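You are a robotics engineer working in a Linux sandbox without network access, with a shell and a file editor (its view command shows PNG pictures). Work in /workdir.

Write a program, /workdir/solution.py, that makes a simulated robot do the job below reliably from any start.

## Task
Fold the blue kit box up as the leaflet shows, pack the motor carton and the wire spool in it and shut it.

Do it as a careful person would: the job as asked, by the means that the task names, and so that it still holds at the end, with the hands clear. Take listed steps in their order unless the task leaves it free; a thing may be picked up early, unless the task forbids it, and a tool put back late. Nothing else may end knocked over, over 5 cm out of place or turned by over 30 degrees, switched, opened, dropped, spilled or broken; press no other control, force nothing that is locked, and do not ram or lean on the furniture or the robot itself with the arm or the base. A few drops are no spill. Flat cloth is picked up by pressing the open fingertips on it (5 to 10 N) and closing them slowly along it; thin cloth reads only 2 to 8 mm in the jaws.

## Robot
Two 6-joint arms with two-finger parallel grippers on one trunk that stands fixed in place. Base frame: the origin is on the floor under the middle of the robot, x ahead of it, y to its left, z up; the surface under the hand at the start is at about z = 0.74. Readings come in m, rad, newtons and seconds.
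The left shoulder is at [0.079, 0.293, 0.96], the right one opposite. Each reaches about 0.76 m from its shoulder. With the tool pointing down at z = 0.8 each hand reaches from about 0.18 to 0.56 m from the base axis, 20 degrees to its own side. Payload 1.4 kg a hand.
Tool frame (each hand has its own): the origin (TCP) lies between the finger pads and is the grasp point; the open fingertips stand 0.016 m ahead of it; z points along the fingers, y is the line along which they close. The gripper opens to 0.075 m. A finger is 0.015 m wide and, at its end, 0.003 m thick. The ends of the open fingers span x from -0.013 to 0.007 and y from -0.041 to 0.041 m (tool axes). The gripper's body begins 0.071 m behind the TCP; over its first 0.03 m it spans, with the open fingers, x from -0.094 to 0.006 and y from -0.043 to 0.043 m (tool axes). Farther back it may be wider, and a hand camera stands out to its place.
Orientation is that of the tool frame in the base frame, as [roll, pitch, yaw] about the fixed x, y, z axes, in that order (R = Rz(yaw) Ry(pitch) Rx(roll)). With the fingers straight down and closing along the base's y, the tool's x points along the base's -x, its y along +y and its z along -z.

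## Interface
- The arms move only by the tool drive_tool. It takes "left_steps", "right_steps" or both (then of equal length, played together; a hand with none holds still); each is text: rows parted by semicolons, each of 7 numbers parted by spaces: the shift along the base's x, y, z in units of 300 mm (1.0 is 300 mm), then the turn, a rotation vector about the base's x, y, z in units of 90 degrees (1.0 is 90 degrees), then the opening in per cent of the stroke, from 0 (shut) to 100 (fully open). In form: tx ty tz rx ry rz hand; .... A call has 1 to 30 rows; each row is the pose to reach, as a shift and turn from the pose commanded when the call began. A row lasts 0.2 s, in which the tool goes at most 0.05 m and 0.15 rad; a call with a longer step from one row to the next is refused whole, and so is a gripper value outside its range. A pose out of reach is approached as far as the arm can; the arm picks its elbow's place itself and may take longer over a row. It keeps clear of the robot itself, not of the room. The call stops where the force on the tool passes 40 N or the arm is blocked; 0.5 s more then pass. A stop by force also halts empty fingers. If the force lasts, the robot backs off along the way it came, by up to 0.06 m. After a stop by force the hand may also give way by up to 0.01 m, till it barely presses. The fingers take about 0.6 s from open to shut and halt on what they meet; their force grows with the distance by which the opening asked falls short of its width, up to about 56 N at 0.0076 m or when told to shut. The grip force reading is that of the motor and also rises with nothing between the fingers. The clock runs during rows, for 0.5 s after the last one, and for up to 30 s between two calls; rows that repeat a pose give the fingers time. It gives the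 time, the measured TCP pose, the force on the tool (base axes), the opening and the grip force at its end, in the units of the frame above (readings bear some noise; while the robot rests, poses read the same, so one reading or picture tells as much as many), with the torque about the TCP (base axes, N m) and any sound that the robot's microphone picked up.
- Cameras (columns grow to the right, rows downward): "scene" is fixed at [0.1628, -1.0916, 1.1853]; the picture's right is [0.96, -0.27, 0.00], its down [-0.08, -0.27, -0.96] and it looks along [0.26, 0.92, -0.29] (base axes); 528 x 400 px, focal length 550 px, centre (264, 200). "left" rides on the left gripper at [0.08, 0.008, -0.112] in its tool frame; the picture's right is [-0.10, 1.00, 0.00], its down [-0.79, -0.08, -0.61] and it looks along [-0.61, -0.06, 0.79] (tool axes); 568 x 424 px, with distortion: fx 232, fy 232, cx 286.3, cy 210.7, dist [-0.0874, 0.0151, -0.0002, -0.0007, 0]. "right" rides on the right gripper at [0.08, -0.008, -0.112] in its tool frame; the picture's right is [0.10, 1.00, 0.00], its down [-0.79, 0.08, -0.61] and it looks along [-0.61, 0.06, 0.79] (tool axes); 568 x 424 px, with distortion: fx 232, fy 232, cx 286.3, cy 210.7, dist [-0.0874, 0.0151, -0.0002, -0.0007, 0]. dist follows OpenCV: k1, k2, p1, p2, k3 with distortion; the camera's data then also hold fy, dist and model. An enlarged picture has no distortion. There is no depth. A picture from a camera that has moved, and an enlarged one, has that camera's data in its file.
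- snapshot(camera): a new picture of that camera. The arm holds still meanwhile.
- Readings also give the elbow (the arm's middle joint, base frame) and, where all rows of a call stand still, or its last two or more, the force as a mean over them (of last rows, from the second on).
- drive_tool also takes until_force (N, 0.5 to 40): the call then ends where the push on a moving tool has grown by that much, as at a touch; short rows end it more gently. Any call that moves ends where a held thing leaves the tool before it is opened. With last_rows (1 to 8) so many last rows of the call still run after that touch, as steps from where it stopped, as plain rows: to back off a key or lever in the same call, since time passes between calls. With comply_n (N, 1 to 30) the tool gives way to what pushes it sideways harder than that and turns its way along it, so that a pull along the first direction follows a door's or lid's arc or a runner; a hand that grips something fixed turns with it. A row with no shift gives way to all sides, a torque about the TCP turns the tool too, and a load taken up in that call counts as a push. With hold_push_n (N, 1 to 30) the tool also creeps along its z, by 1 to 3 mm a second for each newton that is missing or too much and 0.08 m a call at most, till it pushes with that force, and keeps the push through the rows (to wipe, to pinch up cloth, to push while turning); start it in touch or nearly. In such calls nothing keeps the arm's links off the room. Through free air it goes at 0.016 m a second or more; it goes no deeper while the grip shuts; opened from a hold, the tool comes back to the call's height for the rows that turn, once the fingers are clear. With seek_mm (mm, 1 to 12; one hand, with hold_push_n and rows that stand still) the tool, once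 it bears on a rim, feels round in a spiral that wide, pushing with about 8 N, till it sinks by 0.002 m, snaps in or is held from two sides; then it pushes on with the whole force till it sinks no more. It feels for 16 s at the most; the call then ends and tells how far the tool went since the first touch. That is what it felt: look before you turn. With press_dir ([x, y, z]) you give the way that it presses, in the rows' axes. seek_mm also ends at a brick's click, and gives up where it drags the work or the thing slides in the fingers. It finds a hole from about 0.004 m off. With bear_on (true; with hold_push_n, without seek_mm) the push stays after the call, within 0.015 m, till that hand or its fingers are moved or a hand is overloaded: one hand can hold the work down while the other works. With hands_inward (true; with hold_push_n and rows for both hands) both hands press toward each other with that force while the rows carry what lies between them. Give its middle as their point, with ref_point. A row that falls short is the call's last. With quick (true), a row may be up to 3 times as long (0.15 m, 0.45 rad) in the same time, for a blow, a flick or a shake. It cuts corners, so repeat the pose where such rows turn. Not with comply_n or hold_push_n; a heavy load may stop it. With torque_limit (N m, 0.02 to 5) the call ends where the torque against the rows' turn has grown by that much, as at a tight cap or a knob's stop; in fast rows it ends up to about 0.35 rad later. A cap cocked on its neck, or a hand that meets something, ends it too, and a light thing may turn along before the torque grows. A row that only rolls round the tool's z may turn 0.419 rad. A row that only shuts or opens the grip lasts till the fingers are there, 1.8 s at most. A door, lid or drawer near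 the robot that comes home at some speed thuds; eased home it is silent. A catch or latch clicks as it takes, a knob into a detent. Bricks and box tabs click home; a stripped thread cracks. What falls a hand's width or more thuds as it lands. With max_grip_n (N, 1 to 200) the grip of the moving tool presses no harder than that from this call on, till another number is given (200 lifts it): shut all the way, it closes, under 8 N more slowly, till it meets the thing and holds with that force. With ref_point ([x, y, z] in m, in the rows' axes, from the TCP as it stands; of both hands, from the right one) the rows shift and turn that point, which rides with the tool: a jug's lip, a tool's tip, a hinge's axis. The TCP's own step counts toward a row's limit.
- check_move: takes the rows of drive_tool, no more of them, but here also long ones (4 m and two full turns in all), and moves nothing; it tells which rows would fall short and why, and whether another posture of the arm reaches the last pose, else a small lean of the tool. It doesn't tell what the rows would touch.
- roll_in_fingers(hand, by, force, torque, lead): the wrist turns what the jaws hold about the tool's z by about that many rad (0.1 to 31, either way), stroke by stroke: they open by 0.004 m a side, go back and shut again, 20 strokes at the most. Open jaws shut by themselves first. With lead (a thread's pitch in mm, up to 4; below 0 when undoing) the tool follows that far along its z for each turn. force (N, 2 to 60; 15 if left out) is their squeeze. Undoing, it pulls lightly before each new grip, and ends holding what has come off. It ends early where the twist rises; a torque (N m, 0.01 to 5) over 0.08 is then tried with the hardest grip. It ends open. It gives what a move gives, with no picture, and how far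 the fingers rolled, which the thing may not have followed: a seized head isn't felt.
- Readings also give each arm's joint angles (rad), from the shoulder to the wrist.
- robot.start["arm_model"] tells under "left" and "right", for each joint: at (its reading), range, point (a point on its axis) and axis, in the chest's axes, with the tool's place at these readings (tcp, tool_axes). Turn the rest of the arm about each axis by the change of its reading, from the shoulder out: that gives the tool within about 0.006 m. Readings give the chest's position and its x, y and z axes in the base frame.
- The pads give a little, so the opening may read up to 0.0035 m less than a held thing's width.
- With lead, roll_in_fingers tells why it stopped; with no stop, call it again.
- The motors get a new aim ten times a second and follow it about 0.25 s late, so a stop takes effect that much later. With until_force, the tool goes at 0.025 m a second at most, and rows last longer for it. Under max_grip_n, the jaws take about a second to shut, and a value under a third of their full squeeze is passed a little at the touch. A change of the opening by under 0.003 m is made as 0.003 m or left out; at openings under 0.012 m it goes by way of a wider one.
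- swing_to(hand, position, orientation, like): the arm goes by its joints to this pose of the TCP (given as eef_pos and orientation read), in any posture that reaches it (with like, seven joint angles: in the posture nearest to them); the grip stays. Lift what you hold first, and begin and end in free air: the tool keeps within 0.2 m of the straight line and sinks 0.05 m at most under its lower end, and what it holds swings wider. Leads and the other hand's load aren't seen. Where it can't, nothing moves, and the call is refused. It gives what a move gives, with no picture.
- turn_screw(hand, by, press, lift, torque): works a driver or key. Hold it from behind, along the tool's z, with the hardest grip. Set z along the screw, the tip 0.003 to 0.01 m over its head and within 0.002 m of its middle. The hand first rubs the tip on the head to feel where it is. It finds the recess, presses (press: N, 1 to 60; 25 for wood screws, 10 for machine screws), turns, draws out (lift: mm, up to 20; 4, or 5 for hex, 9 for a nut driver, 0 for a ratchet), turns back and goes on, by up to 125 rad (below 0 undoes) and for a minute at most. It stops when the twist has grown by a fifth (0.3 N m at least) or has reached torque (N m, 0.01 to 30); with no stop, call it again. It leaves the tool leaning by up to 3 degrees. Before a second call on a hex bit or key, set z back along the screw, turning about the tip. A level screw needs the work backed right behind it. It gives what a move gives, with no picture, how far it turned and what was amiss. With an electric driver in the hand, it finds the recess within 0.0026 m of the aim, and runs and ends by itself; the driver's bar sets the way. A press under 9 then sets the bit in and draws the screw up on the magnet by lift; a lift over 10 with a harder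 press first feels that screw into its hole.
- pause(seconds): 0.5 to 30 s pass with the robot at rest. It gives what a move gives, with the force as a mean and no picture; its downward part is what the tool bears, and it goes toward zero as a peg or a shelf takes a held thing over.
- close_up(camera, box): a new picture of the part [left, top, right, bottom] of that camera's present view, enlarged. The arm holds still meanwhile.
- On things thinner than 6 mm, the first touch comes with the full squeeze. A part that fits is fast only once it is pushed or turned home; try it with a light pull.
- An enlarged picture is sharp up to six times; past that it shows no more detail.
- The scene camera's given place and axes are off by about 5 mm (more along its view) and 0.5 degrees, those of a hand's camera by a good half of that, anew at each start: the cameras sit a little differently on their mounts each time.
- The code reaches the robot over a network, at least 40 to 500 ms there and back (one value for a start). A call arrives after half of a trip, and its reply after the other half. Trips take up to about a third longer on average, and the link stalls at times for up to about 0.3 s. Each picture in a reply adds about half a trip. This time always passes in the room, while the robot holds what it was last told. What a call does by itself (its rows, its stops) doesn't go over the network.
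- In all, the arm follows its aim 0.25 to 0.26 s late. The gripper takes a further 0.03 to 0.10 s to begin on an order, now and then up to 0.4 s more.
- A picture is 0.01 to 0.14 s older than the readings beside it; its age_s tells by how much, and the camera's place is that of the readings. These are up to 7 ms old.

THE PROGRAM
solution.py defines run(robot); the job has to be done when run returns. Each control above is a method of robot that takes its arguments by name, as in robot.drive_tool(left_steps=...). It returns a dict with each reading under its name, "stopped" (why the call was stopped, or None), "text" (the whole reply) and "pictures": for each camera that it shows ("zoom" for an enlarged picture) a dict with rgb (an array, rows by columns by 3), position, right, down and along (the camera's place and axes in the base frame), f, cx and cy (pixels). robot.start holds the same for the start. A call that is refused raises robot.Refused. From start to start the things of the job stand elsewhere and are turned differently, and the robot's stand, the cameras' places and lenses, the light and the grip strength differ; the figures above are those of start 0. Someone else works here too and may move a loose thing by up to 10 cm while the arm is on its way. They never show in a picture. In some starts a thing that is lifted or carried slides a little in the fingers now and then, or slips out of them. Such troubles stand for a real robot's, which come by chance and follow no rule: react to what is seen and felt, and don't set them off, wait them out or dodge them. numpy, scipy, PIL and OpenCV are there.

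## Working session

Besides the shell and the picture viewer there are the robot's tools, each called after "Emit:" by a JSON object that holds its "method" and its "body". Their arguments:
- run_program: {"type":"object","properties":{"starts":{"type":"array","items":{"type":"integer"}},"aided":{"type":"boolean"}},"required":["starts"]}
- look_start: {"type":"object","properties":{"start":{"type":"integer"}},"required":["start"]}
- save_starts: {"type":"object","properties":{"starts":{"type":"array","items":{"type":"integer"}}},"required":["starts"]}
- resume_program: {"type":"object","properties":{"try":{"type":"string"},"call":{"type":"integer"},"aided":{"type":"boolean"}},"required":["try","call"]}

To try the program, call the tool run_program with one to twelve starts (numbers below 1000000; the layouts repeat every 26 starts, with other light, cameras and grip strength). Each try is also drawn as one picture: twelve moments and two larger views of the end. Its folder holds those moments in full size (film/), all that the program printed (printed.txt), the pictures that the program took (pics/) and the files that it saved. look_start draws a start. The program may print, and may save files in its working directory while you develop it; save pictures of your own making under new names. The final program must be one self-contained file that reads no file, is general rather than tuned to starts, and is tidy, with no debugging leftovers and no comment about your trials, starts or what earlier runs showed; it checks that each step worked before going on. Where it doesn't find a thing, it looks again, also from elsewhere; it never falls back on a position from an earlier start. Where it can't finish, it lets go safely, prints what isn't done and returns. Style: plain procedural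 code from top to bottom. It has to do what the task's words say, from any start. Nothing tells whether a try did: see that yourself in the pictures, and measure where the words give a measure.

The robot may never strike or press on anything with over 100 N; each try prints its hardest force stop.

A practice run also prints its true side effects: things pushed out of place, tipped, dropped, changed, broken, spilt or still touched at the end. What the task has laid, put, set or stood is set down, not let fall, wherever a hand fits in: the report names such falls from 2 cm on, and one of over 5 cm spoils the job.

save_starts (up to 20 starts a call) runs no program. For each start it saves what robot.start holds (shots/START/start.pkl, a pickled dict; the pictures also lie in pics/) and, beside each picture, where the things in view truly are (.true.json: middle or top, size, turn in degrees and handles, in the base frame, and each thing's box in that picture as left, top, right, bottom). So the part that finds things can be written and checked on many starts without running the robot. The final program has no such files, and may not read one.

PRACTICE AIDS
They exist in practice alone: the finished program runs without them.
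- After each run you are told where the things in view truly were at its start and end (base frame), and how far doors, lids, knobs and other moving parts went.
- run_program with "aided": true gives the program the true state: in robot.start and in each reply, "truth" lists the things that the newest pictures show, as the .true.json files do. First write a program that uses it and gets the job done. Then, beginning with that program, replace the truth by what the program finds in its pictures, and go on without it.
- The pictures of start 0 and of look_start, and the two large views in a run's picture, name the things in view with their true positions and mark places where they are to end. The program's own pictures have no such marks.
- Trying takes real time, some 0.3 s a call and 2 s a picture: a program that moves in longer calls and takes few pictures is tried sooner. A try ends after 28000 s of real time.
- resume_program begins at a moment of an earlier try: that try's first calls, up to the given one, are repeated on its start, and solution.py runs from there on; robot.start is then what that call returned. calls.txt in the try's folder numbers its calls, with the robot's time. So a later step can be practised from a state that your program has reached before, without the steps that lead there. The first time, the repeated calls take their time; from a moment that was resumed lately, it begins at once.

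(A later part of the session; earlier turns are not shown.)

View /tmp/m.png

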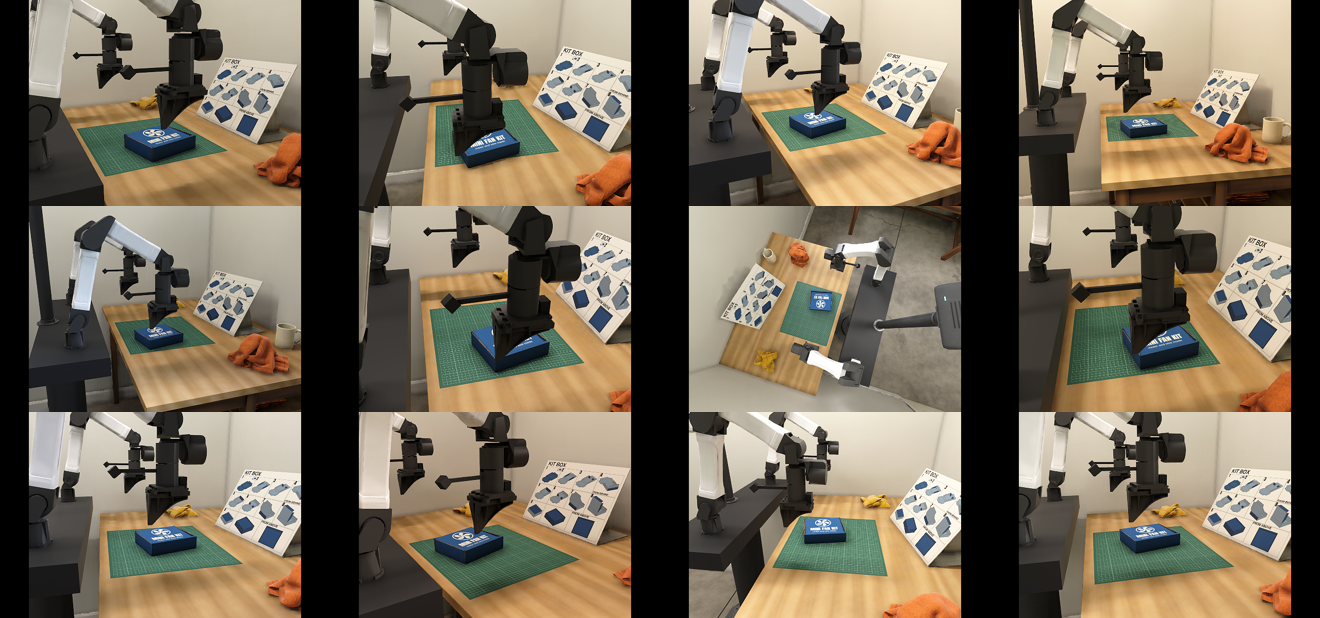

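Emit:
{"method": "run_program", "body": {"starts": [7803,7806,7808,7810,7814,7815,7816,7817,7818,7820,7821,7824], "aided": false}}

```text
start 7803: the program ran to its end; ended at 978 s after 584 calls; force stops 0; side effects: none; picture: runs/115_start7803/film.png
truly, at the start (base frame, m): blue kit box middle [0.382, -0.135, 0.741], turned -82.0 degrees; motor carton middle [0.416, 0.169, 0.754], turned -121.0 degrees; blue kit box inside top [0.384, -0.135, 0.743], turned -82.0 degrees; wire spool middle [0.396, -0.321, 0.753], turned -82.0 degrees; blue kit box left front ear middle [0.267, -0.043, 0.741], turned to -0.0 degrees (shut 90.0, open 0.0); blue kit box right front ear middle [0.299, -0.257, 0.741], turned to -0.0 degrees (shut 90.0, open 0.0); blue kit box left side middle [0.367, -0.028, 0.741], turned to 0.0 degrees (shut 90.0, open 0.0); blue kit box right side middle [0.398, -0.242, 0.741], turned to 0.0 degrees (shut 90.0, open 0.0); blue kit box front wall middle [0.285, -0.149, 0.741], turned to -0.0 degrees (shut 90.0, open 0.0); blue kit box wall top middle [0.261, -0.153, 0.741], turned to -0.0 degrees (shut 90.0, open 0.0); blue kit box inner wall middle [0.236, -0.157, 0.741], turned to 0.0 degrees (shut 90.0, open 0.0); blue kit box left back ear middle [0.463, -0.014, 0.741], turned to 0.0 degrees (shut 90.0, open 0.0); blue kit box right back ear middle [0.495, -0.228, 0.741], turned to 0.0 degrees (shut 90.0, open 0.0); blue kit box back wall middle [0.48, -0.121, 0.741], turned to -0.0 degrees (shut 90.0, open 0.0); blue kit box left lid wing middle [0.56, -0.01, 0.741], turned to 0.0 degrees (shut 90.0, open 0.0); blue kit box right lid wing middle [0.589, -0.204, 0.741], turned to 0.0 degrees (shut 90.0, open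 0.0)
truly, at the end (base frame, m): blue kit box middle [0.432, -0.07, 0.741], turned 12.0 degrees; motor carton middle [0.397, -0.067, 0.757], turned -168.0 degrees; blue kit box inside top [0.431, -0.069, 0.743], turned 12.0 degrees; wire spool middle [0.465, -0.067, 0.756], turned -61.0 degrees; blue kit box wall top middle [0.447, -0.142, 0.785], turned to 85.7 degrees (shut 90.0, open 0.0); blue kit box front wall middle [0.448, -0.145, 0.763], turned to 89.3 degrees (shut 90.0, open 0.0); blue kit box inner wall middle [0.446, -0.138, 0.764], turned to 93.3 degrees (shut 90.0, open 0.0); blue kit box lid flap middle [0.445, -0.134, 0.762], turned to 84.5 degrees (shut 90.0, open 0.0); blue kit box left side middle [0.347, -0.088, 0.763], turned to 90.0 degrees (shut 90.0, open 0.0); blue kit box left lid wing middle [0.35, -0.083, 0.765], turned to 88.3 degrees (shut 90.0, open 0.0); blue kit box lid middle [0.43, -0.063, 0.782], turned to 95.0 degrees (shut 90.0, open 0.0); blue kit box left back ear middle [0.355, -0.011, 0.763], turned to 89.4 degrees (shut 90.0, open 0.0); blue kit box back wall middle [0.415, 0.006, 0.763], turned to 87.2 degrees (shut 90.0, open 0.0); blue kit box right lid wing middle [0.511, -0.048, 0.765], turned to 88.3 degrees (shut 90.0, open 0.0); blue kit box right side middle [0.516, -0.052, 0.763], turned to 89.6 degrees (shut 90.0, open 0.0); blue kit box right back ear middle [0.477, 0.015, 0.763], turned to 89.3 degrees (shut 90.0, open 0.0)
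truly, parts that move: blue kit box left front ear turns from 90 (shut) to 0 (open) degrees: -0 at the start, -16 to 156.7 on the way, 89.5 at the end; blue kit box right front ear turns from 90 (shut) to 0 (open) degrees: -0 at the start, -18.9 to 156.9 on the way, 89.5 at the end; blue kit box left side turns from 90 (shut) to 0 (open) degrees: 0 at the start, -0.1 to 141.9 on the way, 90 at the end; blue kit box right side turns from 90 (shut) to 0 (open) degrees: 0 at the start, -0.1 to 142.9 on the way, 89.6 at the end; blue kit box front wall turns from 90 (shut) to 0 (open) degrees: -0 at the start, -0 to 91.9 on the way, 89.3 at the end; blue kit box wall top turns from 90 (shut) to 0 (open) degrees: -0 at the start, -0 to 94.8 on the way, 85.7 at the end; blue kit box inner wall turns from 90 (shut) to 0 (open) degrees: 0 at the start, 0 to 123.9 on the way, 93.3 at the end; blue kit box left back ear turns from 90 (shut) to 0 (open) degrees: 0 at the start, -15.9 to 163.7 on the way, 89.4 at the end
The box is folded, packed and shut.

start 7806: the program ran to its end; ended at 1083 s after 629 calls; force stops 0; side effects: none; picture: runs/115_start7806/film.png
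truly, at the start (base frame, m): blue kit box middle [0.428, 0.018, 0.741], turned -131.0 degrees; motor carton middle [0.409, 0.288, 0.754], turned -87.0 degrees; blue kit box inside top [0.43, 0.017, 0.743], turned -131.0 degrees; wire spool middle [0.449, -0.225, 0.753], turned -73.0 degrees; duster middle [0.692, 0.5, 0.76], its own corners [[0.741, 0.528, 0.746], [0.785, 0.455, 0.741], [0.693, 0.526, 0.78], [0.64, 0.577, 0.741]], 20% lying open; blue kit box left front ear middle [0.423, 0.165, 0.741], turned to -0.0 degrees (shut 90.0, open 0.0)
truly, at the end (base frame, m): blue kit box middle [0.416, -0.071, 0.741], turned 13.0 degrees; motor carton middle [0.379, -0.071, 0.757], turned 14.0 degrees; blue kit box inside top [0.416, -0.07, 0.743], turned 13.0 degrees; wire spool middle [0.454, -0.067, 0.756], turned -85.0 degrees; blue kit box wall top middle [0.433, -0.143, 0.785], turned to 86.3 degrees (shut 90.0, open 0.0); blue kit box front wall middle [0.433, -0.146, 0.763], turned to 89.3 degrees (shut 90.0, open 0.0); blue kit box inner wall middle [0.432, -0.139, 0.764], turned to 92.8 degrees (shut 90.0, open 0.0); blue kit box lid flap middle [0.431, -0.135, 0.761], turned to 84.1 degrees (shut 90.0, open 0.0); blue kit box left side middle [0.332, -0.091, 0.763], turned to 91.3 degrees (shut 90.0, open 0.0); blue kit box left lid wing middle [0.334, -0.085, 0.765], turned to 87.8 degrees (shut 90.0, open 0.0); blue kit box lid middle [0.415, -0.064, 0.781], turned to 95.4 degrees (shut 90.0, open 0.0); blue kit box left back ear middle [0.34, -0.014, 0.762], turned to 89.4 degrees (shut 90.0, open 0.0); blue kit box back wall middle [0.399, 0.004, 0.763], turned to 87.2 degrees (shut 90.0, open 0.0); blue kit box right lid wing middle [0.495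, -0.048, 0.765], turned to 88.3 degrees (shut 90.0, open 0.0); blue kit box right side middle [0.501, -0.052, 0.763], turned to 89.7 degrees (shut 90.0, open 0.0); blue kit box right back ear middle [0.46, 0.014, 0.763], turned to 89.3 degrees (shut 90.0, open 0.0)
truly, parts that move: blue kit box left front ear turns from 90 (shut) to 0 (open) degrees: -0 at the start, -18.6 to 158.1 on the way, 89.6 at the end; blue kit box inner wall turns from 90 (shut) to 0 (open) degrees: 0 at the start, 0 to 124 on the way, 92.8 at the end; blue kit box wall top turns from 90 (shut) to 0 (open) degrees: -0 at the start, -0 to 94.1 on the way, 86.3 at the end; blue kit box front wall turns from 90 (shut) to 0 (open) degrees: -0 at the start, -0 to 91.4 on the way, 89.3 at the end; blue kit box left side turns from 90 (shut) to 0 (open) degrees: 0 at the start, -0.1 to 142.8 on the way, 91.3 at the end; blue kit box right front ear turns from 90 (shut) to 0 (open) degrees: -0 at the start, -24.4 to 157.1 on the way, 89.5 at the end; blue kit box left back ear turns from 90 (shut) to 0 (open) degrees: 0 at the start, -18.5 to 163.8 on the way, 89.4 at the end; blue kit box right side turns from 90 (shut) to 0 (open) degrees: 0 at the start, -0.2 to 145 on the way, 89.7 at the end
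The box is folded, packed and shut.

start 7808: the program ran to its end; ended at 967 s after 602 calls; force stops 0; side effects: none; picture: runs/115_start7808/film.png
truly, at the start (base frame, m): blue kit box middle [0.482, -0.099, 0.741], turned -141.0 degrees; motor carton middle [0.49, 0.163, 0.754], turned 26.0 degrees; blue kit box inside top [0.483, -0.101, 0.743], turned -141.0 degrees; wire spool middle [0.468, -0.373, 0.753], turned -86.0 degrees; blue kit box right side middle [0.398, -0.167, 0.741], turned to 0.0 degrees (shut 90.0, open 0.0); blue kit box right back ear middle [0.46, -0.243, 0.741], turned to 0.0 degrees (shut 90.0, open 0.0); blue kit box right front ear middle [0.335, -0.089, 0.741], turned to -0.0 degrees (shut 90.0, open 0.0); blue kit box right lid wing middle [0.528, -0.312, 0.741], turned to 0.0 degrees (shut 90.0, open 0.0); blue kit box back wall middle [0.544, -0.176, 0.741], turned to -0.0 degrees (shut 90.0, open 0.0); blue kit box lid middle [0.602, -0.248, 0.741], turned to 0.0 degrees (shut 90.0, open 0.0); blue kit box front wall middle [0.42, -0.023, 0.741], turned to -0.0 degrees (shut 90.0, open 0.0); blue kit box wall top middle [0.405, -0.003, 0.741], turned to -0.0 degrees (shut 90.0, open 0.0); blue kit box inner wall middle [0.389, 0.016, 0.741], turned to 0.0 degrees (shut 90.0, open 0.0); blue kit box lid flap middle [0.658, -0.317, 0.741], turned to 0.0 degrees (shut 90.0, open 0.0); blue kit box left back ear middle [0.627, -0.107, 0.741], turned to 0.0 degrees (shut 90.0, open 0.0); blue kit box left side middle [0.566, -0.031, 0.741], turned to 0.0 degrees (shut 90.0, open 0.0)
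truly, at the end (base frame, m): blue kit box middle [0.428, -0.068, 0.741], turned 12.0 degrees; motor carton middle [0.392, -0.064, 0.757], turned 13.0 degrees; blue kit box inside top [0.428, -0.066, 0.743], turned 12.0 degrees; blue kit box wall top middle [0.444, -0.14, 0.785], turned to 86.0 degrees (shut 90.0, open 0.0); blue kit box front wall middle [0.445, -0.143, 0.763], turned to 89.3 degrees (shut 90.0, open 0.0); blue kit box inner wall middle [0.443, -0.136, 0.764], turned to 93.0 degrees (shut 90.0, open 0.0); blue kit box lid flap middle [0.442, -0.131, 0.761], turned to 84.1 degrees (shut 90.0, open 0.0); blue kit box left side middle [0.344, -0.086, 0.763], turned to 90.9 degrees (shut 90.0, open 0.0); blue kit box left lid wing middle [0.346, -0.081, 0.765], turned to 88.6 degrees (shut 90.0, open 0.0); blue kit box lid middle [0.426, -0.061, 0.781], turned to 95.4 degrees (shut 90.0, open 0.0); blue kit box left back ear middle [0.352, -0.009, 0.762], turned to 89.4 degrees (shut 90.0, open 0.0); blue kit box back wall middle [0.411, 0.008, 0.763], turned to 87.2 degrees (shut 90.0, open 0.0); blue kit box right lid wing middle [0.508, -0.045, 0.765], turned to 87.5 degrees (shut 90.0, open 0.0); blue kit box right side middle [0.513, -0.049, 0.763], turned to 89.6 degrees (shut 90.0, open 0.0); blue kit box right back ear middle [0.473, 0.017, 0.763], turned to 89.3 degrees (shut 90.0, open 0.0); duster middle [0.692, 0.35, 0.76], its own corners [[0.741, 0.378, 0.746], [0.785, 0.305, 0.741], [0.693, 0.376, 0.78], [0.64, 0.427, 0.741]], 20% lying open
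truly, parts that move: blue kit box right side turns from 90 (shut) to 0 (open) degrees: 0 at the start, -0.1 to 143.6 on the way, 89.6 at the end; blue kit box right back ear turns from 90 (shut) to 0 (open) degrees: 0 at the start, -20.8 to 150.7 on the way, 89.3 at the end; blue kit box right front ear turns from 90 (shut) to 0 (open) degrees: -0 at the start, -20.9 to 157.7 on the way, 89.5 at the end; blue kit box right lid wing turns from 90 (shut) to 0 (open) degrees: 0 at the start, 0 to 150.8 on the way, 87.5 at the end; blue kit box back wall turns from 90 (shut) to 0 (open) degrees: -0 at the start, -2.3 to 90.7 on the way, 87.2 at the end; blue kit box lid turns from 90 (shut) to 0 (open) degrees: 0 at the start, -2.6 to 95.4 on the way, 95.4 at the end; blue kit box front wall turns from 90 (shut) to 0 (open) degrees: -0 at the start, -0 to 91.9 on the way, 89.3 at the end; blue kit box wall top turns from 90 (shut) to 0 (open) degrees: -0 at the start, -0 to 94.2 on the way, 86 at the end
The box is folded, packed and shut.

start 7810: the program ran to its end; ended at 947 s after 575 calls; force stops 0; side effects: none; picture: runs/115_start7810/film.png
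truly, at the start (base frame, m): blue kit box middle [0.42, -0.142, 0.741], turned -94.0 degrees; motor carton middle [0.47, 0.102, 0.754], turned -177.0 degrees; blue kit box inside top [0.422, -0.142, 0.743], turned -94.0 degrees; wire spool middle [0.467, -0.365, 0.753], turned -71.0 degrees; blue kit box right front ear middle [0.313, -0.243, 0.741], turned to -0.0 degrees (shut 90.0, open 0.0); blue kit box right side middle [0.413, -0.25, 0.741], turned to 0.0 degrees (shut 90.0, open 0.0); duster middle [0.692, 0.35, 0.76], its own corners [[0.741, 0.378, 0.746], [0.785, 0.305, 0.741], [0.693, 0.376, 0.78], [0.64, 0.427, 0.741]], 20% lying open
truly, at the end (base frame, m): blue kit box middle [0.432, -0.057, 0.741], turned 14.0 degrees; motor carton middle [0.399, -0.054, 0.757], turned -166.0 degrees; blue kit box inside top [0.432, -0.056, 0.743], turned 14.0 degrees; wire spool middle [0.465, -0.053, 0.756], turned -48.0 degrees; blue kit box wall top middle [0.45, -0.129, 0.785], turned to 87.0 degrees (shut 90.0, open 0.0); blue kit box front wall middle [0.45, -0.132, 0.763], turned to 89.3 degrees (shut 90.0, open 0.0); blue kit box inner wall middle [0.449, -0.125, 0.764], turned to 92.0 degrees (shut 90.0, open 0.0); blue kit box lid flap middle [0.448, -0.121, 0.761], turned to 84.2 degrees (shut 90.0, open 0.0); blue kit box left side middle [0.348, -0.078, 0.763], turned to 90.1 degrees (shut 90.0, open 0.0); blue kit box left lid wing middle [0.351, -0.072, 0.765], turned to 87.8 degrees (shut 90.0, open 0.0); blue kit box lid middle [0.431, -0.05, 0.781], turned to 95.3 degrees (shut 90.0, open 0.0); blue kit box left back ear middle [0.355, -0.001, 0.763], turned to 89.4 degrees (shut 90.0, open 0.0); blue kit box back wall middle [0.414,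 0.018, 0.763], turned to 87.2 degrees (shut 90.0, open 0.0); blue kit box right lid wing middle [0.511, -0.033, 0.765], turned to 88.3 degrees (shut 90.0, open 0.0); blue kit box right side middle [0.516, -0.037, 0.763], turned to 89.6 degrees (shut 90.0, open 0.0); blue kit box right back ear middle [0.475, 0.029, 0.763], turned to 89.3 degrees (shut 90.0, open 0.0)
truly, parts that move: blue kit box right front ear turns from 90 (shut) to 0 (open) degrees: -0 at the start, -19.2 to 157.1 on the way, 89.5 at the end; blue kit box right side turns from 90 (shut) to 0 (open) degrees: 0 at the start, -0.1 to 142.9 on the way, 89.6 at the end; blue kit box left front ear turns from 90 (shut) to 0 (open) degrees: -0 at the start, -23.1 to 156.1 on the way, 89.5 at the end; blue kit box left side turns from 90 (shut) to 0 (open) degrees: 0 at the start, -0.1 to 144.5 on the way, 90.1 at the end; blue kit box left back ear turns from 90 (shut) to 0 (open) degrees: 0 at the start, -23 to 163.6 on the way, 89.4 at the end; blue kit box front wall turns from 90 (shut) to 0 (open) degrees: -0 at the start, -0 to 91.9 on the way, 89.3 at the end; blue kit box wall top turns from 90 (shut) to 0 (open) degrees: -0 at the start, -0 to 94.5 on the way, 87 at the end; blue kit box inner wall turns from 90 (shut) to 0 (open) degrees: 0 at the start, 0 to 124.2 on the way, 92 at the end
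The box is folded, packed and shut.

start 7814: the program ran to its end; ended at 997 s after 621 calls; force stops 0; side effects: none; picture: runs/115_start7814/film.png
truly, at the start (base frame, m): blue kit box middle [0.386, -0.01, 0.741], turned -99.0 degrees; motor carton middle [0.458, 0.267, 0.754], turned 42.0 degrees; blue kit box inside top [0.388, -0.01, 0.743], turned -99.0 degrees; wire spool middle [0.478, -0.206, 0.753], turned -111.0 degrees; blue kit box right side middle [0.369, -0.117, 0.741], turned to 0.0 degrees (shut 90.0, open 0.0); blue kit box right front ear middle [0.27, -0.101, 0.741], turned to -0.0 degrees (shut 90.0, open 0.0); blue kit box right back ear middle [0.465, -0.132, 0.741], turned to 0.0 degrees (shut 90.0, open 0.0); blue kit box front wall middle [0.289, 0.005, 0.741], turned to -0.0 degrees (shut 90.0, open 0.0); blue kit box back wall middle [0.483, -0.026, 0.741], turned to -0.0 degrees (shut 90.0, open 0.0); blue kit box wall top middle [0.264, 0.009, 0.741], turned to -0.0 degrees (shut 90.0, open 0.0); blue kit box right lid wing middle [0.562, -0.138, 0.741], turned to 0.0 degrees (shut 90.0, open 0.0); blue kit box inner wall middle [0.24, 0.013, 0.741], turned to -0.0 degrees (shut 90.0, open 0.0); blue kit box lid middle [0.575, -0.04, 0.741], turned to 0.0 degrees (shut 90.0, open 0.0); blue kit box left side middle [0.403, 0.097, 0.741], turned to 0.0 degrees (shut 90.0, open 0.0); blue kit box left back ear middle [0.499, 0.081, 0.741], turned to 0.0 degrees (shut 90.0, open 0.0); blue kit box left front ear middle [0.304, 0.112, 0.741], turned to -0.0 degrees (shut 90.0, open 0.0)
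truly, at the end (base frame, m): blue kit box middle [0.429, -0.07, 0.741], turned 13.0 degrees; motor carton middle [0.395, -0.071, 0.757], turned 13.0 degrees; blue kit box inside top [0.429, -0.068, 0.743], turned 13.0 degrees; blue kit box wall top middle [0.446, -0.142, 0.785], turned to 87.6 degrees (shut 90.0, open 0.0); blue kit box front wall middle [0.447, -0.145, 0.763], turned to 89.3 degrees (shut 90.0, open 0.0); blue kit box inner wall middle [0.445, -0.138, 0.764], turned to 91.5 degrees (shut 90.0, open 0.0); blue kit box lid flap middle [0.444, -0.134, 0.761], turned to 84.1 degrees (shut 90.0, open 0.0); blue kit box left side middle [0.345, -0.089, 0.763], turned to 90.5 degrees (shut 90.0, open 0.0); blue kit box left lid wing middle [0.348, -0.084, 0.765], turned to 87.7 degrees (shut 90.0, open 0.0); blue kit box lid middle [0.428, -0.063, 0.781], turned to 95.4 degrees (shut 90.0, open 0.0); blue kit box left back ear middle [0.353, -0.012, 0.763], turned to 89.4 degrees (shut 90.0, open 0.0); blue kit box back wall middle [0.412, 0.006, 0.763], turned to 87.2 degrees (shut 90.0, open 0.0); blue kit box right lid wing middle [0.509, -0.047, 0.765], turned to 87.9 degrees (shut 90.0, open 0.0); blue kit box right side middle [0.514, -0.051, 0.763], turned to 89.6 degrees (shut 90.0, open 0.0); blue kit box right back ear middle [0.474, 0.015, 0.763], turned to 89.3 degrees (shut 90.0, open 0.0); orange t-shirt middle [0.738, -0.401, 0.772], its own corners (two of the hem, then the upper outer ends) [[0.659, -0.406, 0.741], [0.731, -0.397, 0.741], [0.787, -0.499, 0.741], [0.683, -0.324, 0.741]], the middle of its top edge [0.822, -0.423, 0.745], 20% lying open
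truly, parts that move: blue kit box right side turns from 90 (shut) to 0 (open) degrees: 0 at the start, -0.1 to 142.7 on the way, 89.6 at the end; blue kit box right front ear turns from 90 (shut) to 0 (open) degrees: -0 at the start, -18.2 to 156.2 on the way, 89.5 at the end; blue kit box right back ear turns from 90 (shut) to 0 (open) degrees: 0 at the start, -18.1 to 153.1 on the way, 89.3 at the end; blue kit box front wall turns from 90 (shut) to 0 (open) degrees: -0 at the start, -0 to 91.5 on the way, 89.3 at the end; blue kit box back wall turns from 90 (shut) to 0 (open) degrees: -0 at the start, -1.1 to 90.7 on the way, 87.2 at the end; blue kit box wall top turns from 90 (shut) to 0 (open) degrees: -0 at the start, -0 to 94.9 on the way, 87.6 at the end; blue kit box right lid wing turns from 90 (shut) to 0 (open) degrees: 0 at the start, 0 to 152.2 on the way, 87.9 at the end; blue kit box inner wall turns from 90 (shut) to 0 (open) degrees: -0 at the start, -0 to 123.6 on the way, 91.5 at the end
The box is folded, packed and shut.

start 7815: the program ran to its end; ended at 1091 s after 594 calls; force stops 0; side effects: none; picture: runs/115_start7815/film.png
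truly, at the start (base frame, m): blue kit box middle [0.453, 0.04, 0.741], turned -35.0 degrees; motor carton middle [0.408, 0.286, 0.754], turned 135.0 degrees; blue kit box inside top [0.454, 0.042, 0.743], turned -35.0 degrees; wire spool middle [0.408, -0.208, 0.753], turned -125.0 degrees; blue kit box left back ear middle [0.421, 0.183, 0.741], turned to 0.0 degrees (shut 90.0, open 0.0); blue kit box inner wall middle [0.367, -0.08, 0.741], turned to 0.0 degrees (shut 90.0, open 0.0); blue kit box left side middle [0.365, 0.103, 0.741], turned to 0.0 degrees (shut 90.0, open 0.0); blue kit box wall top middle [0.382, -0.06, 0.741], turned to -0.0 degrees (shut 90.0, open 0.0); blue kit box front wall middle [0.396, -0.04, 0.741], turned to -0.0 degrees (shut 90.0, open 0.0); blue kit box left lid wing middle [0.485, 0.256, 0.741], turned to 0.0 degrees (shut 90.0, open 0.0); blue kit box left front ear middle [0.307, 0.021, 0.741], turned to -0.0 degrees (shut 90.0, open 0.0); blue kit box right front ear middle [0.483, -0.104, 0.741], turned to -0.0 degrees (shut 90.0, open 0.0); blue kit box back wall middle [0.51, 0.121, 0.741], turned to -0.0 degrees (shut 90.0, open 0.0); blue kit box lid middle [0.564, 0.196, 0.741], turned to 0.0 degrees (shut 90.0, open 0.0); blue kit box right side middle [0.541, -0.022, 0.741], turned to 0.0 degrees (shut 90.0, open 0.0); blue kit box lid flap middle [0.615, 0.269, 0.741], turned to 0.0 degrees (shut 90.0, open 0.0)
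truly, at the end (base frame, m): blue kit box middle [0.444, -0.06, 0.741], turned 14.0 degrees; motor carton middle [0.411, -0.057, 0.757], turned -165.0 degrees; blue kit box inside top [0.444, -0.058, 0.743], turned 14.0 degrees; wire spool middle [0.48, -0.055, 0.756], turned -126.0 degrees; blue kit box wall top middle [0.462, -0.131, 0.785], turned to 87.2 degrees (shut 90.0, open 0.0); blue kit box front wall middle [0.463, -0.134, 0.763], turned to 89.3 degrees (shut 90.0, open 0.0); blue kit box inner wall middle [0.461, -0.127, 0.764], turned to 91.9 degrees (shut 90.0, open 0.0); blue kit box lid flap middle [0.46, -0.123, 0.761], turned to 84.2 degrees (shut 90.0, open 0.0); blue kit box left side middle [0.36, -0.08, 0.763], turned to 89.7 degrees (shut 90.0, open 0.0); blue kit box left lid wing middle [0.363, -0.074, 0.765], turned to 87.8 degrees (shut 90.0, open 0.0); blue kit box lid middle [0.443, -0.053, 0.781], turned to 95.4 degrees (shut 90.0, open 0.0); blue kit box left back ear middle [0.366, -0.003, 0.763], turned to 89.3 degrees (shut 90.0, open 0.0); blue kit box back wall middle [0.426, 0.016, 0.763], turned to 87.2 degrees (shut 90.0, open 0.0); blue kit box right lid wing middle [0.523, -0.035, 0.765], turned to 87.9 degrees (shut 90.0, open 0.0); blue kit box right side middle [0.529, -0.039, 0.763], turned to 89.6 degrees (shut 90.0, open 0.0); blue kit box right back ear middle [0.487, 0.027, 0.763], turned to 89.4 degrees (shut 90.0, open 0.0)
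truly, parts that move: blue kit box left back ear turns from 90 (shut) to 0 (open) degrees: 0 at the start, -17.8 to 163.3 on the way, 89.3 at the end; blue kit box inner wall turns from 90 (shut) to 0 (open) degrees: 0 at the start, 0 to 126.4 on the way, 91.9 at the end; blue kit box left side turns from 90 (shut) to 0 (open) degrees: 0 at the start, -0.2 to 142.5 on the way, 89.7 at the end; blue kit box wall top turns from 90 (shut) to 0 (open) degrees: -0 at the start, -0 to 94.9 on the way, 87.2 at the end; blue kit box front wall turns from 90 (shut) to 0 (open) degrees: -0 at the start, -0 to 91.8 on the way, 89.3 at the end; blue kit box left lid wing turns from 90 (shut) to 0 (open) degrees: 0 at the start, 0 to 151.7 on the way, 87.8 at the end; blue kit box left front ear turns from 90 (shut) to 0 (open) degrees: -0 at the start, -17.8 to 156.1 on the way, 89.5 at the end; blue kit box right front ear turns from 90 (shut) to 0 (open) degrees: -0 at the start, -20 to 157.2 on the way, 89.5 at the end
The box is folded, packed and shut.

start 7816: the program ran to its end; ended at 1015 s after 572 calls; force stops 0; side effects: none; picture: runs/115_start7816/film.png
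truly, at the start (base frame, m): blue kit box middle [0.391, 0.067, 0.741], turned -112.0 degrees; motor carton middle [0.379, 0.323, 0.754], turned 22.0 degrees; blue kit box inside top [0.392, 0.067, 0.743], turned -112.0 degrees; wire spool middle [0.367, -0.215, 0.753], turned -88.0 degrees; blue kit box left front ear middle [0.337, 0.205, 0.741], turned to -0.0 degrees (shut 90.0, open 0.0); blue kit box left side middle [0.431, 0.168, 0.741], turned to 0.0 degrees (shut 90.0, open 0.0); blue kit box wall top middle [0.276, 0.113, 0.741], turned to -0.0 degrees (shut 90.0, open 0.0); blue kit box right front ear middle [0.257, 0.004, 0.741], turned to -0.0 degrees (shut 90.0, open 0.0); blue kit box inner wall middle [0.253, 0.122, 0.741], turned to 0.0 degrees (shut 90.0, open 0.0); blue kit box front wall middle [0.299, 0.104, 0.741], turned to -0.0 degrees (shut 90.0, open 0.0); blue kit box right side middle [0.351, -0.033, 0.741], turned to 0.0 degrees (shut 90.0, open 0.0); blue kit box right back ear middle [0.441, -0.069, 0.741], turned to 0.0 degrees (shut 90.0, open 0.0); blue kit box left back ear middle [0.521, 0.131, 0.741], turned to 0.0 degrees (shut 90.0, open 0.0); blue kit box back wall middle [0.482, 0.031, 0.741], turned to -0.0 degrees (shut 90.0, open 0.0); blue kit box right lid wing middle [0.535, -0.096, 0.741], turned to 0.0 degrees (shut 90.0, open 0.0); blue kit box left lid wing middle [0.607, 0.087, 0.741], turned to 0.0 degrees (shut 90.0, open 0.0)
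truly, at the end (base frame, m): blue kit box middle [0.438, -0.071, 0.741], turned 13.0 degrees; motor carton middle [0.402, -0.072, 0.757], turned 15.0 degrees; blue kit box inside top [0.438, -0.07, 0.743], turned 13.0 degrees; wire spool middle [0.474, -0.068, 0.756], turned -92.0 degrees; blue kit box wall top middle [0.456, -0.143, 0.785], turned to 85.1 degrees (shut 90.0, open 0.0); blue kit box front wall middle [0.456, -0.146, 0.763], turned to 89.3 degrees (shut 90.0, open 0.0); blue kit box inner wall middle [0.455, -0.139, 0.764], turned to 93.9 degrees (shut 90.0, open 0.0); blue kit box lid flap middle [0.454, -0.135, 0.761], turned to 84.1 degrees (shut 90.0, open 0.0); blue kit box left side middle [0.354, -0.091, 0.763], turned to 90.0 degrees (shut 90.0, open 0.0); blue kit box left lid wing middle [0.357, -0.086, 0.765], turned to 87.9 degrees (shut 90.0, open 0.0); blue kit box lid middle [0.437, -0.064, 0.781], turned to 95.4 degrees (shut 90.0, open 0.0); blue kit box left back ear middle [0.361, -0.014, 0.763], turned to 89.4 degrees (shut 90.0, open 0.0); blue kit box back wall middle [0.42, 0.004, 0.763], turned to 87.2 degrees (shut 90.0, open 0.0); blue kit box right back ear middle [0.482, 0.015, 0.763], turned to 89.3 degrees (shut 90.0, open 0.0); blue kit box right lid wing middle [0.518, -0.047, 0.765], turned to 87.5 degrees (shut 90.0, open 0.0); blue kit box right side middle [0.523, -0.051, 0.763], turned to 89.7 degrees (shut 90.0, open 0.0)
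truly, parts that move: blue kit box left front ear turns from 90 (shut) to 0 (open) degrees: -0 at the start, -16.3 to 157.3 on the way, 89.5 at the end; blue kit box left side turns from 90 (shut) to 0 (open) degrees: 0 at the start, -0.1 to 141.9 on the way, 90 at the end; blue kit box wall top turns from 90 (shut) to 0 (open) degrees: -0 at the start, -0 to 94.4 on the way, 85.1 at the end; blue kit box right front ear turns from 90 (shut) to 0 (open) degrees: -0 at the start, -17.9 to 156.3 on the way, 89.5 at the end; blue kit box inner wall turns from 90 (shut) to 0 (open) degrees: 0 at the start, 0 to 126.6 on the way, 93.9 at the end; blue kit box front wall turns from 90 (shut) to 0 (open) degrees: -0 at the start, -0 to 91.8 on the way, 89.3 at the end; blue kit box right side turns from 90 (shut) to 0 (open) degrees: 0 at the start, -0.1 to 142.5 on the way, 89.7 at the end; blue kit box right back ear turns from 90 (shut) to 0 (open) degrees: 0 at the start, -17.9 to 147.6 on the way, 89.3 at the end
The box is folded, packed and shut.

start 7817: the program ran to its end; ended at 1070 s after 578 calls; force stops 0; side effects: none; picture: runs/115_start7817/film.png
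truly, at the start (base frame, m): blue kit box middle [0.487, 0.084, 0.741], turned -56.0 degrees; motor carton middle [0.502, 0.322, 0.754], turned 161.0 degrees; blue kit box inside top [0.489, 0.085, 0.743], turned -56.0 degrees; wire spool middle [0.477, -0.213, 0.753], turned -116.0 degrees
truly, at the end (base frame, m): blue kit box middle [0.434, -0.058, 0.741], turned 14.0 degrees; motor carton middle [0.402, -0.057, 0.757], turned -165.0 degrees; blue kit box inside top [0.434, -0.056, 0.743], turned 14.0 degrees; wire spool middle [0.469, -0.055, 0.756], turned -119.0 degrees; blue kit box wall top middle [0.452, -0.129, 0.785], turned to 85.9 degrees (shut 90.0, open 0.0); blue kit box front wall middle [0.453, -0.133, 0.763], turned to 89.3 degrees (shut 90.0, open 0.0); blue kit box inner wall middle [0.451, -0.126, 0.764], turned to 93.2 degrees (shut 90.0, open 0.0); blue kit box lid flap middle [0.45, -0.121, 0.762], turned to 84.5 degrees (shut 90.0, open 0.0); blue kit box left side middle [0.35, -0.079, 0.763], turned to 90.6 degrees (shut 90.0, open 0.0); blue kit box left lid wing middle [0.353, -0.073, 0.765], turned to 88.7 degrees (shut 90.0, open 0.0); blue kit box lid middle [0.432, -0.051, 0.782], turned to 95.0 degrees (shut 90.0, open 0.0); blue kit box left back ear middle [0.356, -0.002, 0.763], turned to 89.4 degrees (shut 90.0, open 0.0); blue kit box back wall middle [0.415, 0.017, 0.763], turned to 87.2 degrees (shut 90.0, open 0.0); blue kit box right lid wing middle [0.513, -0.033, 0.765], turned to 87.8 degrees (shut 90.0, open 0.0); blue kit box right side middle [0.518, -0.037, 0.763], turned to 89.6 degrees (shut 90.0, open 0.0); blue kit box right back ear middle [0.477, 0.028, 0.763], turned to 89.3 degrees (shut 90.0, open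 0.0)
truly, parts that move: blue kit box left side turns from 90 (shut) to 0 (open) degrees: 0 at the start, -0.2 to 142.8 on the way, 90.6 at the end; blue kit box left front ear turns from 90 (shut) to 0 (open) degrees: -0 at the start, -18.5 to 156.9 on the way, 89.6 at the end; blue kit box left back ear turns from 90 (shut) to 0 (open) degrees: 0 at the start, -18.5 to 164.2 on the way, 89.4 at the end; blue kit box left lid wing turns from 90 (shut) to 0 (open) degrees: 0 at the start, 0 to 153.1 on the way, 88.7 at the end; blue kit box front wall turns from 90 (shut) to 0 (open) degrees: -0 at the start, -0 to 91.6 on the way, 89.3 at the end; blue kit box back wall turns from 90 (shut) to 0 (open) degrees: -0 at the start, -1.7 to 90.7 on the way, 87.2 at the end; blue kit box wall top turns from 90 (shut) to 0 (open) degrees: -0 at the start, -0 to 94.4 on the way, 85.9 at the end; blue kit box inner wall turns from 90 (shut) to 0 (open) degrees: 0 at the start, 0 to 124.1 on the way, 93.2 at the end
The box is folded, packed and shut.

start 7818: the program ran to its end; ended at 988 s after 575 calls; force stops 0; side effects: none; picture: runs/115_start7818/film.png
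truly, at the start (base frame, m): blue kit box middle [0.424, -0.037, 0.741], turned -91.0 degrees; motor carton middle [0.402, 0.312, 0.754], turned -134.0 degrees; blue kit box inside top [0.426, -0.037, 0.743], turned -91.0 degrees; wire spool middle [0.358, -0.221, 0.753], turned -91.0 degrees; blue kit box right front ear middle [0.321, -0.142, 0.741], turned to -0.0 degrees (shut 90.0, open 0.0); blue kit box front wall middle [0.326, -0.034, 0.741], turned to -0.0 degrees (shut 90.0, open 0.0); blue kit box wall top middle [0.301, -0.034, 0.741], turned to -0.0 degrees (shut 90.0, open 0.0); blue kit box inner wall middle [0.276, -0.033, 0.741], turned to 0.0 degrees (shut 90.0, open 0.0); blue kit box left front ear middle [0.326, 0.074, 0.741], turned to -0.0 degrees (shut 90.0, open 0.0); blue kit box right side middle [0.421, -0.145, 0.741], turned to 0.0 degrees (shut 90.0, open 0.0); blue kit box left side middle [0.427, 0.072, 0.741], turned to 0.0 degrees (shut 90.0, open 0.0); blue kit box right back ear middle [0.519, -0.147, 0.741], turned to 0.0 degrees (shut 90.0, open 0.0); blue kit box back wall middle [0.522, -0.039, 0.741], turned to -0.0 degrees (shut 90.0, open 0.0); blue kit box left back ear middle [0.524, 0.069, 0.741], turned to 0.0 degrees (shut 90.0, open 0.0); blue kit box right lid wing middle [0.616, -0.14, 0.741], turned to 0.0 degrees (shut 90.0, open 0.0); blue kit box lid middle [0.615, -0.041, 0.741], turned to 0.0 degrees (shut 90.0, open 0.0)
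truly, at the end (base frame, m): blue kit box middle [0.435, -0.066, 0.741], turned 12.0 degrees; motor carton middle [0.404, -0.065, 0.757], turned -168.0 degrees; blue kit box inside top [0.434, -0.065, 0.743], turned 12.0 degrees; wire spool middle [0.467, -0.062, 0.756], turned -93.0 degrees; blue kit box wall top middle [0.45, -0.138, 0.785], turned to 85.9 degrees (shut 90.0, open 0.0); blue kit box front wall middle [0.451, -0.141, 0.763], turned to 89.3 degrees (shut 90.0, open 0.0); blue kit box inner wall middle [0.449, -0.134, 0.764], turned to 93.1 degrees (shut 90.0, open 0.0); blue kit box lid flap middle [0.448, -0.13, 0.761], turned to 84.1 degrees (shut 90.0, open 0.0); blue kit box left side middle [0.35, -0.084, 0.763], turned to 90.9 degrees (shut 90.0, open 0.0); blue kit box left lid wing middle [0.353, -0.079, 0.765], turned to 87.9 degrees (shut 90.0, open 0.0); blue kit box lid middle [0.433, -0.059, 0.781], turned to 95.4 degrees (shut 90.0, open 0.0); blue kit box left back ear middle [0.359, -0.007, 0.762], turned to 89.4 degrees (shut 90.0, open 0.0); blue kit box back wall middle [0.418, 0.01, 0.763], turned to 87.2 degrees (shut 90.0, open 0.0); blue kit box right lid wing middle [0.515, -0.044, 0.765], turned to 87.5 degrees (shut 90.0, open 0.0); blue kit box right side middle [0.519, -0.048, 0.763], turned to 89.7 degrees (shut 90.0, open 0.0); blue kit box right back ear middle [0.48, 0.019, 0.763], turned to 89.3 degrees (shut 90.0, open 0.0)
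truly, parts that move: blue kit box right front ear turns from 90 (shut) to 0 (open) degrees: -0 at the start, -18.1 to 157 on the way, 89.5 at the end; blue kit box front wall turns from 90 (shut) to 0 (open) degrees: -0 at the start, -0 to 92.2 on the way, 89.3 at the end; blue kit box wall top turns from 90 (shut) to 0 (open) degrees: -0 at the start, -0 to 94.4 on the way, 85.9 at the end; blue kit box inner wall turns from 90 (shut) to 0 (open) degrees: 0 at the start, 0 to 124.3 on the way, 93.1 at the end; blue kit box left front ear turns from 90 (shut) to 0 (open) degrees: -0 at the start, -17.8 to 156.4 on the way, 89.6 at the end; blue kit box right side turns from 90 (shut) to 0 (open) degrees: 0 at the start, -0.1 to 142.6 on the way, 89.7 at the end; blue kit box left side turns from 90 (shut) to 0 (open) degrees: 0 at the start, -0.1 to 142.5 on the way, 90.9 at the end; blue kit box right back ear turns from 90 (shut) to 0 (open) degrees: 0 at the start, -18.1 to 154.5 on the way, 89.3 at the end
The box is folded, packed and shut.

start 7820: the program ran to its end; ended at 1019 s after 577 calls; force stops 0; side effects: none; picture: runs/115_start7820/film.png
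truly, at the start (base frame, m): blue kit box middle [0.454, -0.061, 0.741], turned -107.0 degrees; motor carton middle [0.532, 0.224, 0.754], turned 119.0 degrees; blue kit box inside top [0.456, -0.061, 0.743], turned -107.0 degrees; wire spool middle [0.53, -0.323, 0.753], turned -78.0 degrees
truly, at the end (base frame, m): blue kit box middle [0.429, -0.067, 0.741], turned 13.0 degrees; motor carton middle [0.398, -0.063, 0.757], turned -165.0 degrees; blue kit box inside top [0.428, -0.065, 0.743], turned 13.0 degrees; wire spool middle [0.466, -0.063, 0.756], turned -55.0 degrees; blue kit box wall top middle [0.445, -0.139, 0.785], turned to 84.8 degrees (shut 90.0, open 0.0); blue kit box front wall middle [0.446, -0.142, 0.763], turned to 89.3 degrees (shut 90.0, open 0.0); blue kit box inner wall middle [0.444, -0.135, 0.764], turned to 94.2 degrees (shut 90.0, open 0.0); blue kit box lid flap middle [0.443, -0.13, 0.761], turned to 84.1 degrees (shut 90.0, open 0.0); blue kit box left side middle [0.345, -0.086, 0.763], turned to 90.4 degrees (shut 90.0, open 0.0); blue kit box left lid wing middle [0.347, -0.08, 0.765], turned to 87.8 degrees (shut 90.0, open 0.0); blue kit box lid middle [0.427, -0.06, 0.781], turned to 95.4 degrees (shut 90.0, open 0.0); blue kit box left back ear middle [0.352, -0.009, 0.763], turned to 89.4 degrees (shut 90.0, open 0.0); blue kit box back wall middle [0.412, 0.009, 0.763], turned to 87.2 degrees (shut 90.0, open 0.0); blue kit box right lid wing middle [0.508, -0.044, 0.765], turned to 87.9 degrees (shut 90.0, open 0.0); blue kit box right side middle [0.513, -0.048, 0.763], turned to 89.6 degrees (shut 90.0, open 0.0); blue kit box right back ear middle [0.473, 0.018, 0.763], turned to 89.3 degrees (shut 90.0, open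 0.0)
truly, parts that move: blue kit box left front ear turns from 90 (shut) to 0 (open) degrees: -0 at the start, -21 to 156.8 on the way, 89.6 at the end; blue kit box left side turns from 90 (shut) to 0 (open) degrees: 0 at the start, -0.1 to 143.7 on the way, 90.4 at the end; blue kit box inner wall turns from 90 (shut) to 0 (open) degrees: -0 at the start, -0 to 126.2 on the way, 94.2 at the end; blue kit box wall top turns from 90 (shut) to 0 (open) degrees: -0 at the start, -0 to 94.5 on the way, 84.8 at the end; blue kit box front wall turns from 90 (shut) to 0 (open) degrees: -0 at the start, -0 to 91.1 on the way, 89.3 at the end; blue kit box left back ear turns from 90 (shut) to 0 (open) degrees: 0 at the start, -21 to 163.4 on the way, 89.4 at the end; blue kit box right side turns from 90 (shut) to 0 (open) degrees: 0 at the start, -0.1 to 144.5 on the way, 89.6 at the end; blue kit box right front ear turns from 90 (shut) to 0 (open) degrees: -0 at the start, -23.4 to 157.7 on the way, 89.5 at the end
The box is folded, packed and shut.

start 7821: the program ran to its end; ended at 983 s after 563 calls; force stops 0; side effects: none; picture: runs/115_start7821/film.png
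truly, at the start (base frame, m): blue kit box middle [0.465, -0.103, 0.741], turned -118.0 degrees; motor carton middle [0.473, 0.103, 0.754], turned 7.0 degrees; blue kit box inside top [0.466, -0.104, 0.743], turned -118.0 degrees; wire spool middle [0.431, -0.372, 0.753], turned -107.0 degrees; blue kit box left front ear middle [0.426, 0.039, 0.741], turned to -0.0 degrees (shut 90.0, open 0.0); blue kit box right side middle [0.415, -0.199, 0.741], turned to 0.0 degrees (shut 90.0, open 0.0); duster middle [0.692, 0.35, 0.76], its own corners [[0.741, 0.378, 0.746], [0.785, 0.305, 0.741], [0.693, 0.376, 0.78], [0.64, 0.427, 0.741]], 20% lying open
truly, at the end (base frame, m): blue kit box middle [0.435, -0.065, 0.741], turned 13.0 degrees; motor carton middle [0.401, -0.061, 0.757], turned 13.0 degrees; blue kit box inside top [0.435, -0.064, 0.743], turned 13.0 degrees; wire spool middle [0.465, -0.061, 0.756], turned -83.0 degrees; blue kit box wall top middle [0.451, -0.137, 0.785], turned to 86.8 degrees (shut 90.0, open 0.0); blue kit box front wall middle [0.452, -0.14, 0.763], turned to 89.3 degrees (shut 90.0, open 0.0); blue kit box inner wall middle [0.451, -0.133, 0.764], turned to 92.3 degrees (shut 90.0, open 0.0); blue kit box lid flap middle [0.45, -0.129, 0.761], turned to 84.1 degrees (shut 90.0, open 0.0); blue kit box left side middle [0.351, -0.085, 0.763], turned to 89.9 degrees (shut 90.0, open 0.0); blue kit box left lid wing middle [0.353, -0.079, 0.765], turned to 87.8 degrees (shut 90.0, open 0.0); blue kit box lid middle [0.434, -0.058, 0.781], turned to 95.4 degrees (shut 90.0, open 0.0); blue kit box left back ear middle [0.358, -0.007, 0.763], turned to 89.3 degrees (shut 90.0, open 0.0); blue kit box back wall middle [0.418,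 0.01, 0.763], turned to 87.2 degrees (shut 90.0, open 0.0); blue kit box right lid wing middle [0.514, -0.042, 0.765], turned to 88.2 degrees (shut 90.0, open 0.0); blue kit box right side middle [0.52, -0.046, 0.763], turned to 89.6 degrees (shut 90.0, open 0.0); blue kit box right back ear middle [0.48, 0.02, 0.763], turned to 89.3 degrees (shut 90.0, open 0.0)
truly, parts that move: blue kit box left front ear turns from 90 (shut) to 0 (open) degrees: -0 at the start, -17 to 156.6 on the way, 89.5 at the end; blue kit box right side turns from 90 (shut) to 0 (open) degrees: 0 at the start, -0.1 to 144.6 on the way, 89.6 at the end; blue kit box inner wall turns from 90 (shut) to 0 (open) degrees: 0 at the start, 0 to 124.1 on the way, 92.3 at the end; blue kit box wall top turns from 90 (shut) to 0 (open) degrees: -0 at the start, -0 to 94.6 on the way, 86.8 at the end; blue kit box left side turns from 90 (shut) to 0 (open) degrees: 0 at the start, -0.1 to 142.2 on the way, 89.9 at the end; blue kit box front wall turns from 90 (shut) to 0 (open) degrees: -0 at the start, -0 to 91.9 on the way, 89.3 at the end; blue kit box right front ear turns from 90 (shut) to 0 (open) degrees: -0 at the start, -23.6 to 156.8 on the way, 89.5 at the end; blue kit box right back ear turns from 90 (shut) to 0 (open) degrees: 0 at the start, -23.5 to 149 on the way, 89.3 at the end
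The box is folded, packed and shut.

start 7824: the program ran to its end; ended at 1170 s after 579 calls; force stops 0; side effects: none; picture: runs/115_start7824/film.png
truly, at the start (base frame, m): blue kit box middle [0.453, -0.102, 0.741], turned -104.0 degrees; motor carton middle [0.441, 0.188, 0.754], turned 138.0 degrees; blue kit box inside top [0.455, -0.103, 0.743], turned -104.0 degrees; wire spool middle [0.442, -0.314, 0.753], turned -79.0 degrees; blue kit box right front ear middle [0.329, -0.182, 0.741], turned to -0.0 degrees (shut 90.0, open 0.0); blue kit box right side middle [0.426, -0.207, 0.741], turned to 0.0 degrees (shut 90.0, open 0.0); blue kit box front wall middle [0.358, -0.078, 0.741], turned to -0.0 degrees (shut 90.0, open 0.0); blue kit box wall top middle [0.334, -0.072, 0.741], turned to -0.0 degrees (shut 90.0, open 0.0); blue kit box inner wall middle [0.31, -0.065, 0.741], turned to 0.0 degrees (shut 90.0, open 0.0); blue kit box right back ear middle [0.521, -0.231, 0.741], turned to 0.0 degrees (shut 90.0, open 0.0); blue kit box back wall middle [0.548, -0.126, 0.741], turned to -0.0 degrees (shut 90.0, open 0.0); blue kit box left front ear middle [0.383, 0.027, 0.741], turned to -0.0 degrees (shut 90.0, open 0.0); blue kit box left side middle [0.48, 0.003, 0.741], turned to 0.0 degrees (shut 90.0, open 0.0); blue kit box right lid wing middle [0.617, -0.245, 0.741], turned to 0.0 degrees (shut 90.0, open 0.0); blue kit box lid middle [0.638, -0.149, 0.741], turned to 0.0 degrees (shut 90.0, open 0.0); blue kit box left back ear middle [0.574, -0.022, 0.741], turned to 0.0 degrees (shut 90.0, open 0.0)
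truly, at the end (base frame, m): blue kit box middle [0.423, -0.071, 0.741], turned 13.0 degrees; motor carton middle [0.389, -0.071, 0.757], turned -166.0 degrees; blue kit box inside top [0.423, -0.069, 0.743], turned 13.0 degrees; wire spool middle [0.458, -0.068, 0.756], turned -77.0 degrees; blue kit box wall top middle [0.44, -0.142, 0.785], turned to 87.0 degrees (shut 90.0, open 0.0); blue kit box front wall middle [0.44, -0.146, 0.763], turned to 89.3 degrees (shut 90.0, open 0.0); blue kit box inner wall middle [0.439, -0.139, 0.764], turned to 92.1 degrees (shut 90.0, open 0.0); blue kit box lid flap middle [0.438, -0.134, 0.761], turned to 84.1 degrees (shut 90.0, open 0.0); blue kit box left side middle [0.339, -0.09, 0.763], turned to 90.8 degrees (shut 90.0, open 0.0); blue kit box left lid wing middle [0.342, -0.085, 0.765], turned to 88.7 degrees (shut 90.0, open 0.0); blue kit box lid middle [0.421, -0.064, 0.781], turned to 95.4 degrees (shut 90.0, open 0.0); blue kit box left back ear middle [0.346, -0.013, 0.763], turned to 89.4 degrees (shut 90.0, open 0.0); blue kit box back wall middle [0.405, 0.005, 0.763], turned to 87.2 degrees (shut 90.0, open 0.0); blue kit box right lid wing middle [0.502, -0.047, 0.765], turned to 87.7 degrees (shut 90.0, open 0.0); blue kit box right side middle [0.507, -0.051, 0.763], turned to 89.7 degrees (shut 90.0, open 0.0); blue kit box right back ear middle [0.467, 0.015, 0.763], turned to 89.3 degrees (shut 90.0, open 0.0)
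truly, parts that move: blue kit box right front ear turns from 90 (shut) to 0 (open) degrees: -0 at the start, -26 to 158 on the way, 89.5 at the end; blue kit box right side turns from 90 (shut) to 0 (open) degrees: 0 at the start, -0.1 to 145.5 on the way, 89.7 at the end; blue kit box front wall turns from 90 (shut) to 0 (open) degrees: -0 at the start, -0 to 91 on the way, 89.3 at the end; blue kit box wall top turns from 90 (shut) to 0 (open) degrees: -0 at the start, -0 to 94.4 on the way, 87 at the end; blue kit box inner wall turns from 90 (shut) to 0 (open) degrees: 0 at the start, 0 to 125.7 on the way, 92.1 at the end; blue kit box right back ear turns from 90 (shut) to 0 (open) degrees: 0 at the start, -26 to 153.4 on the way, 89.3 at the end; blue kit box back wall turns from 90 (shut) to 0 (open) degrees: -0 at the start, -1.5 to 90.7 on the way, 87.2 at the end; blue kit box left front ear turns from 90 (shut) to 0 (open) degrees: -0 at the start, -18.9 to 158 on the way, 89.6 at the end
The box is folded, packed and shut.
```

```bash
cd /workdir; python - <<'EOF'
import glob,json,numpy as np
from PIL import Image
rows=[]
for s in (7808,7814):
    fs=sorted(glob.glob('runs/115_start%d/pics/*_right.png'%s))[-5:]
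    print(s,[f.split('/')[-1] for f in fs])
    rows.append(np.hstack([np.array(Image.open(f).convert('RGB').resize((340,254))) for f in fs]))
Image.fromarray(np.vstack(rows)).save('/tmp/m.png')
EOF
cmp solution.py dev/final_v3.py && echo same
```

```text
7808 ['607_right.png', '610_right.png', '623_right.png', '656_right.png', '658_right.png']
7814 ['627_right.png', '630_right.png', '645_right.png', '677_right.png', '679_right.png']
same
```

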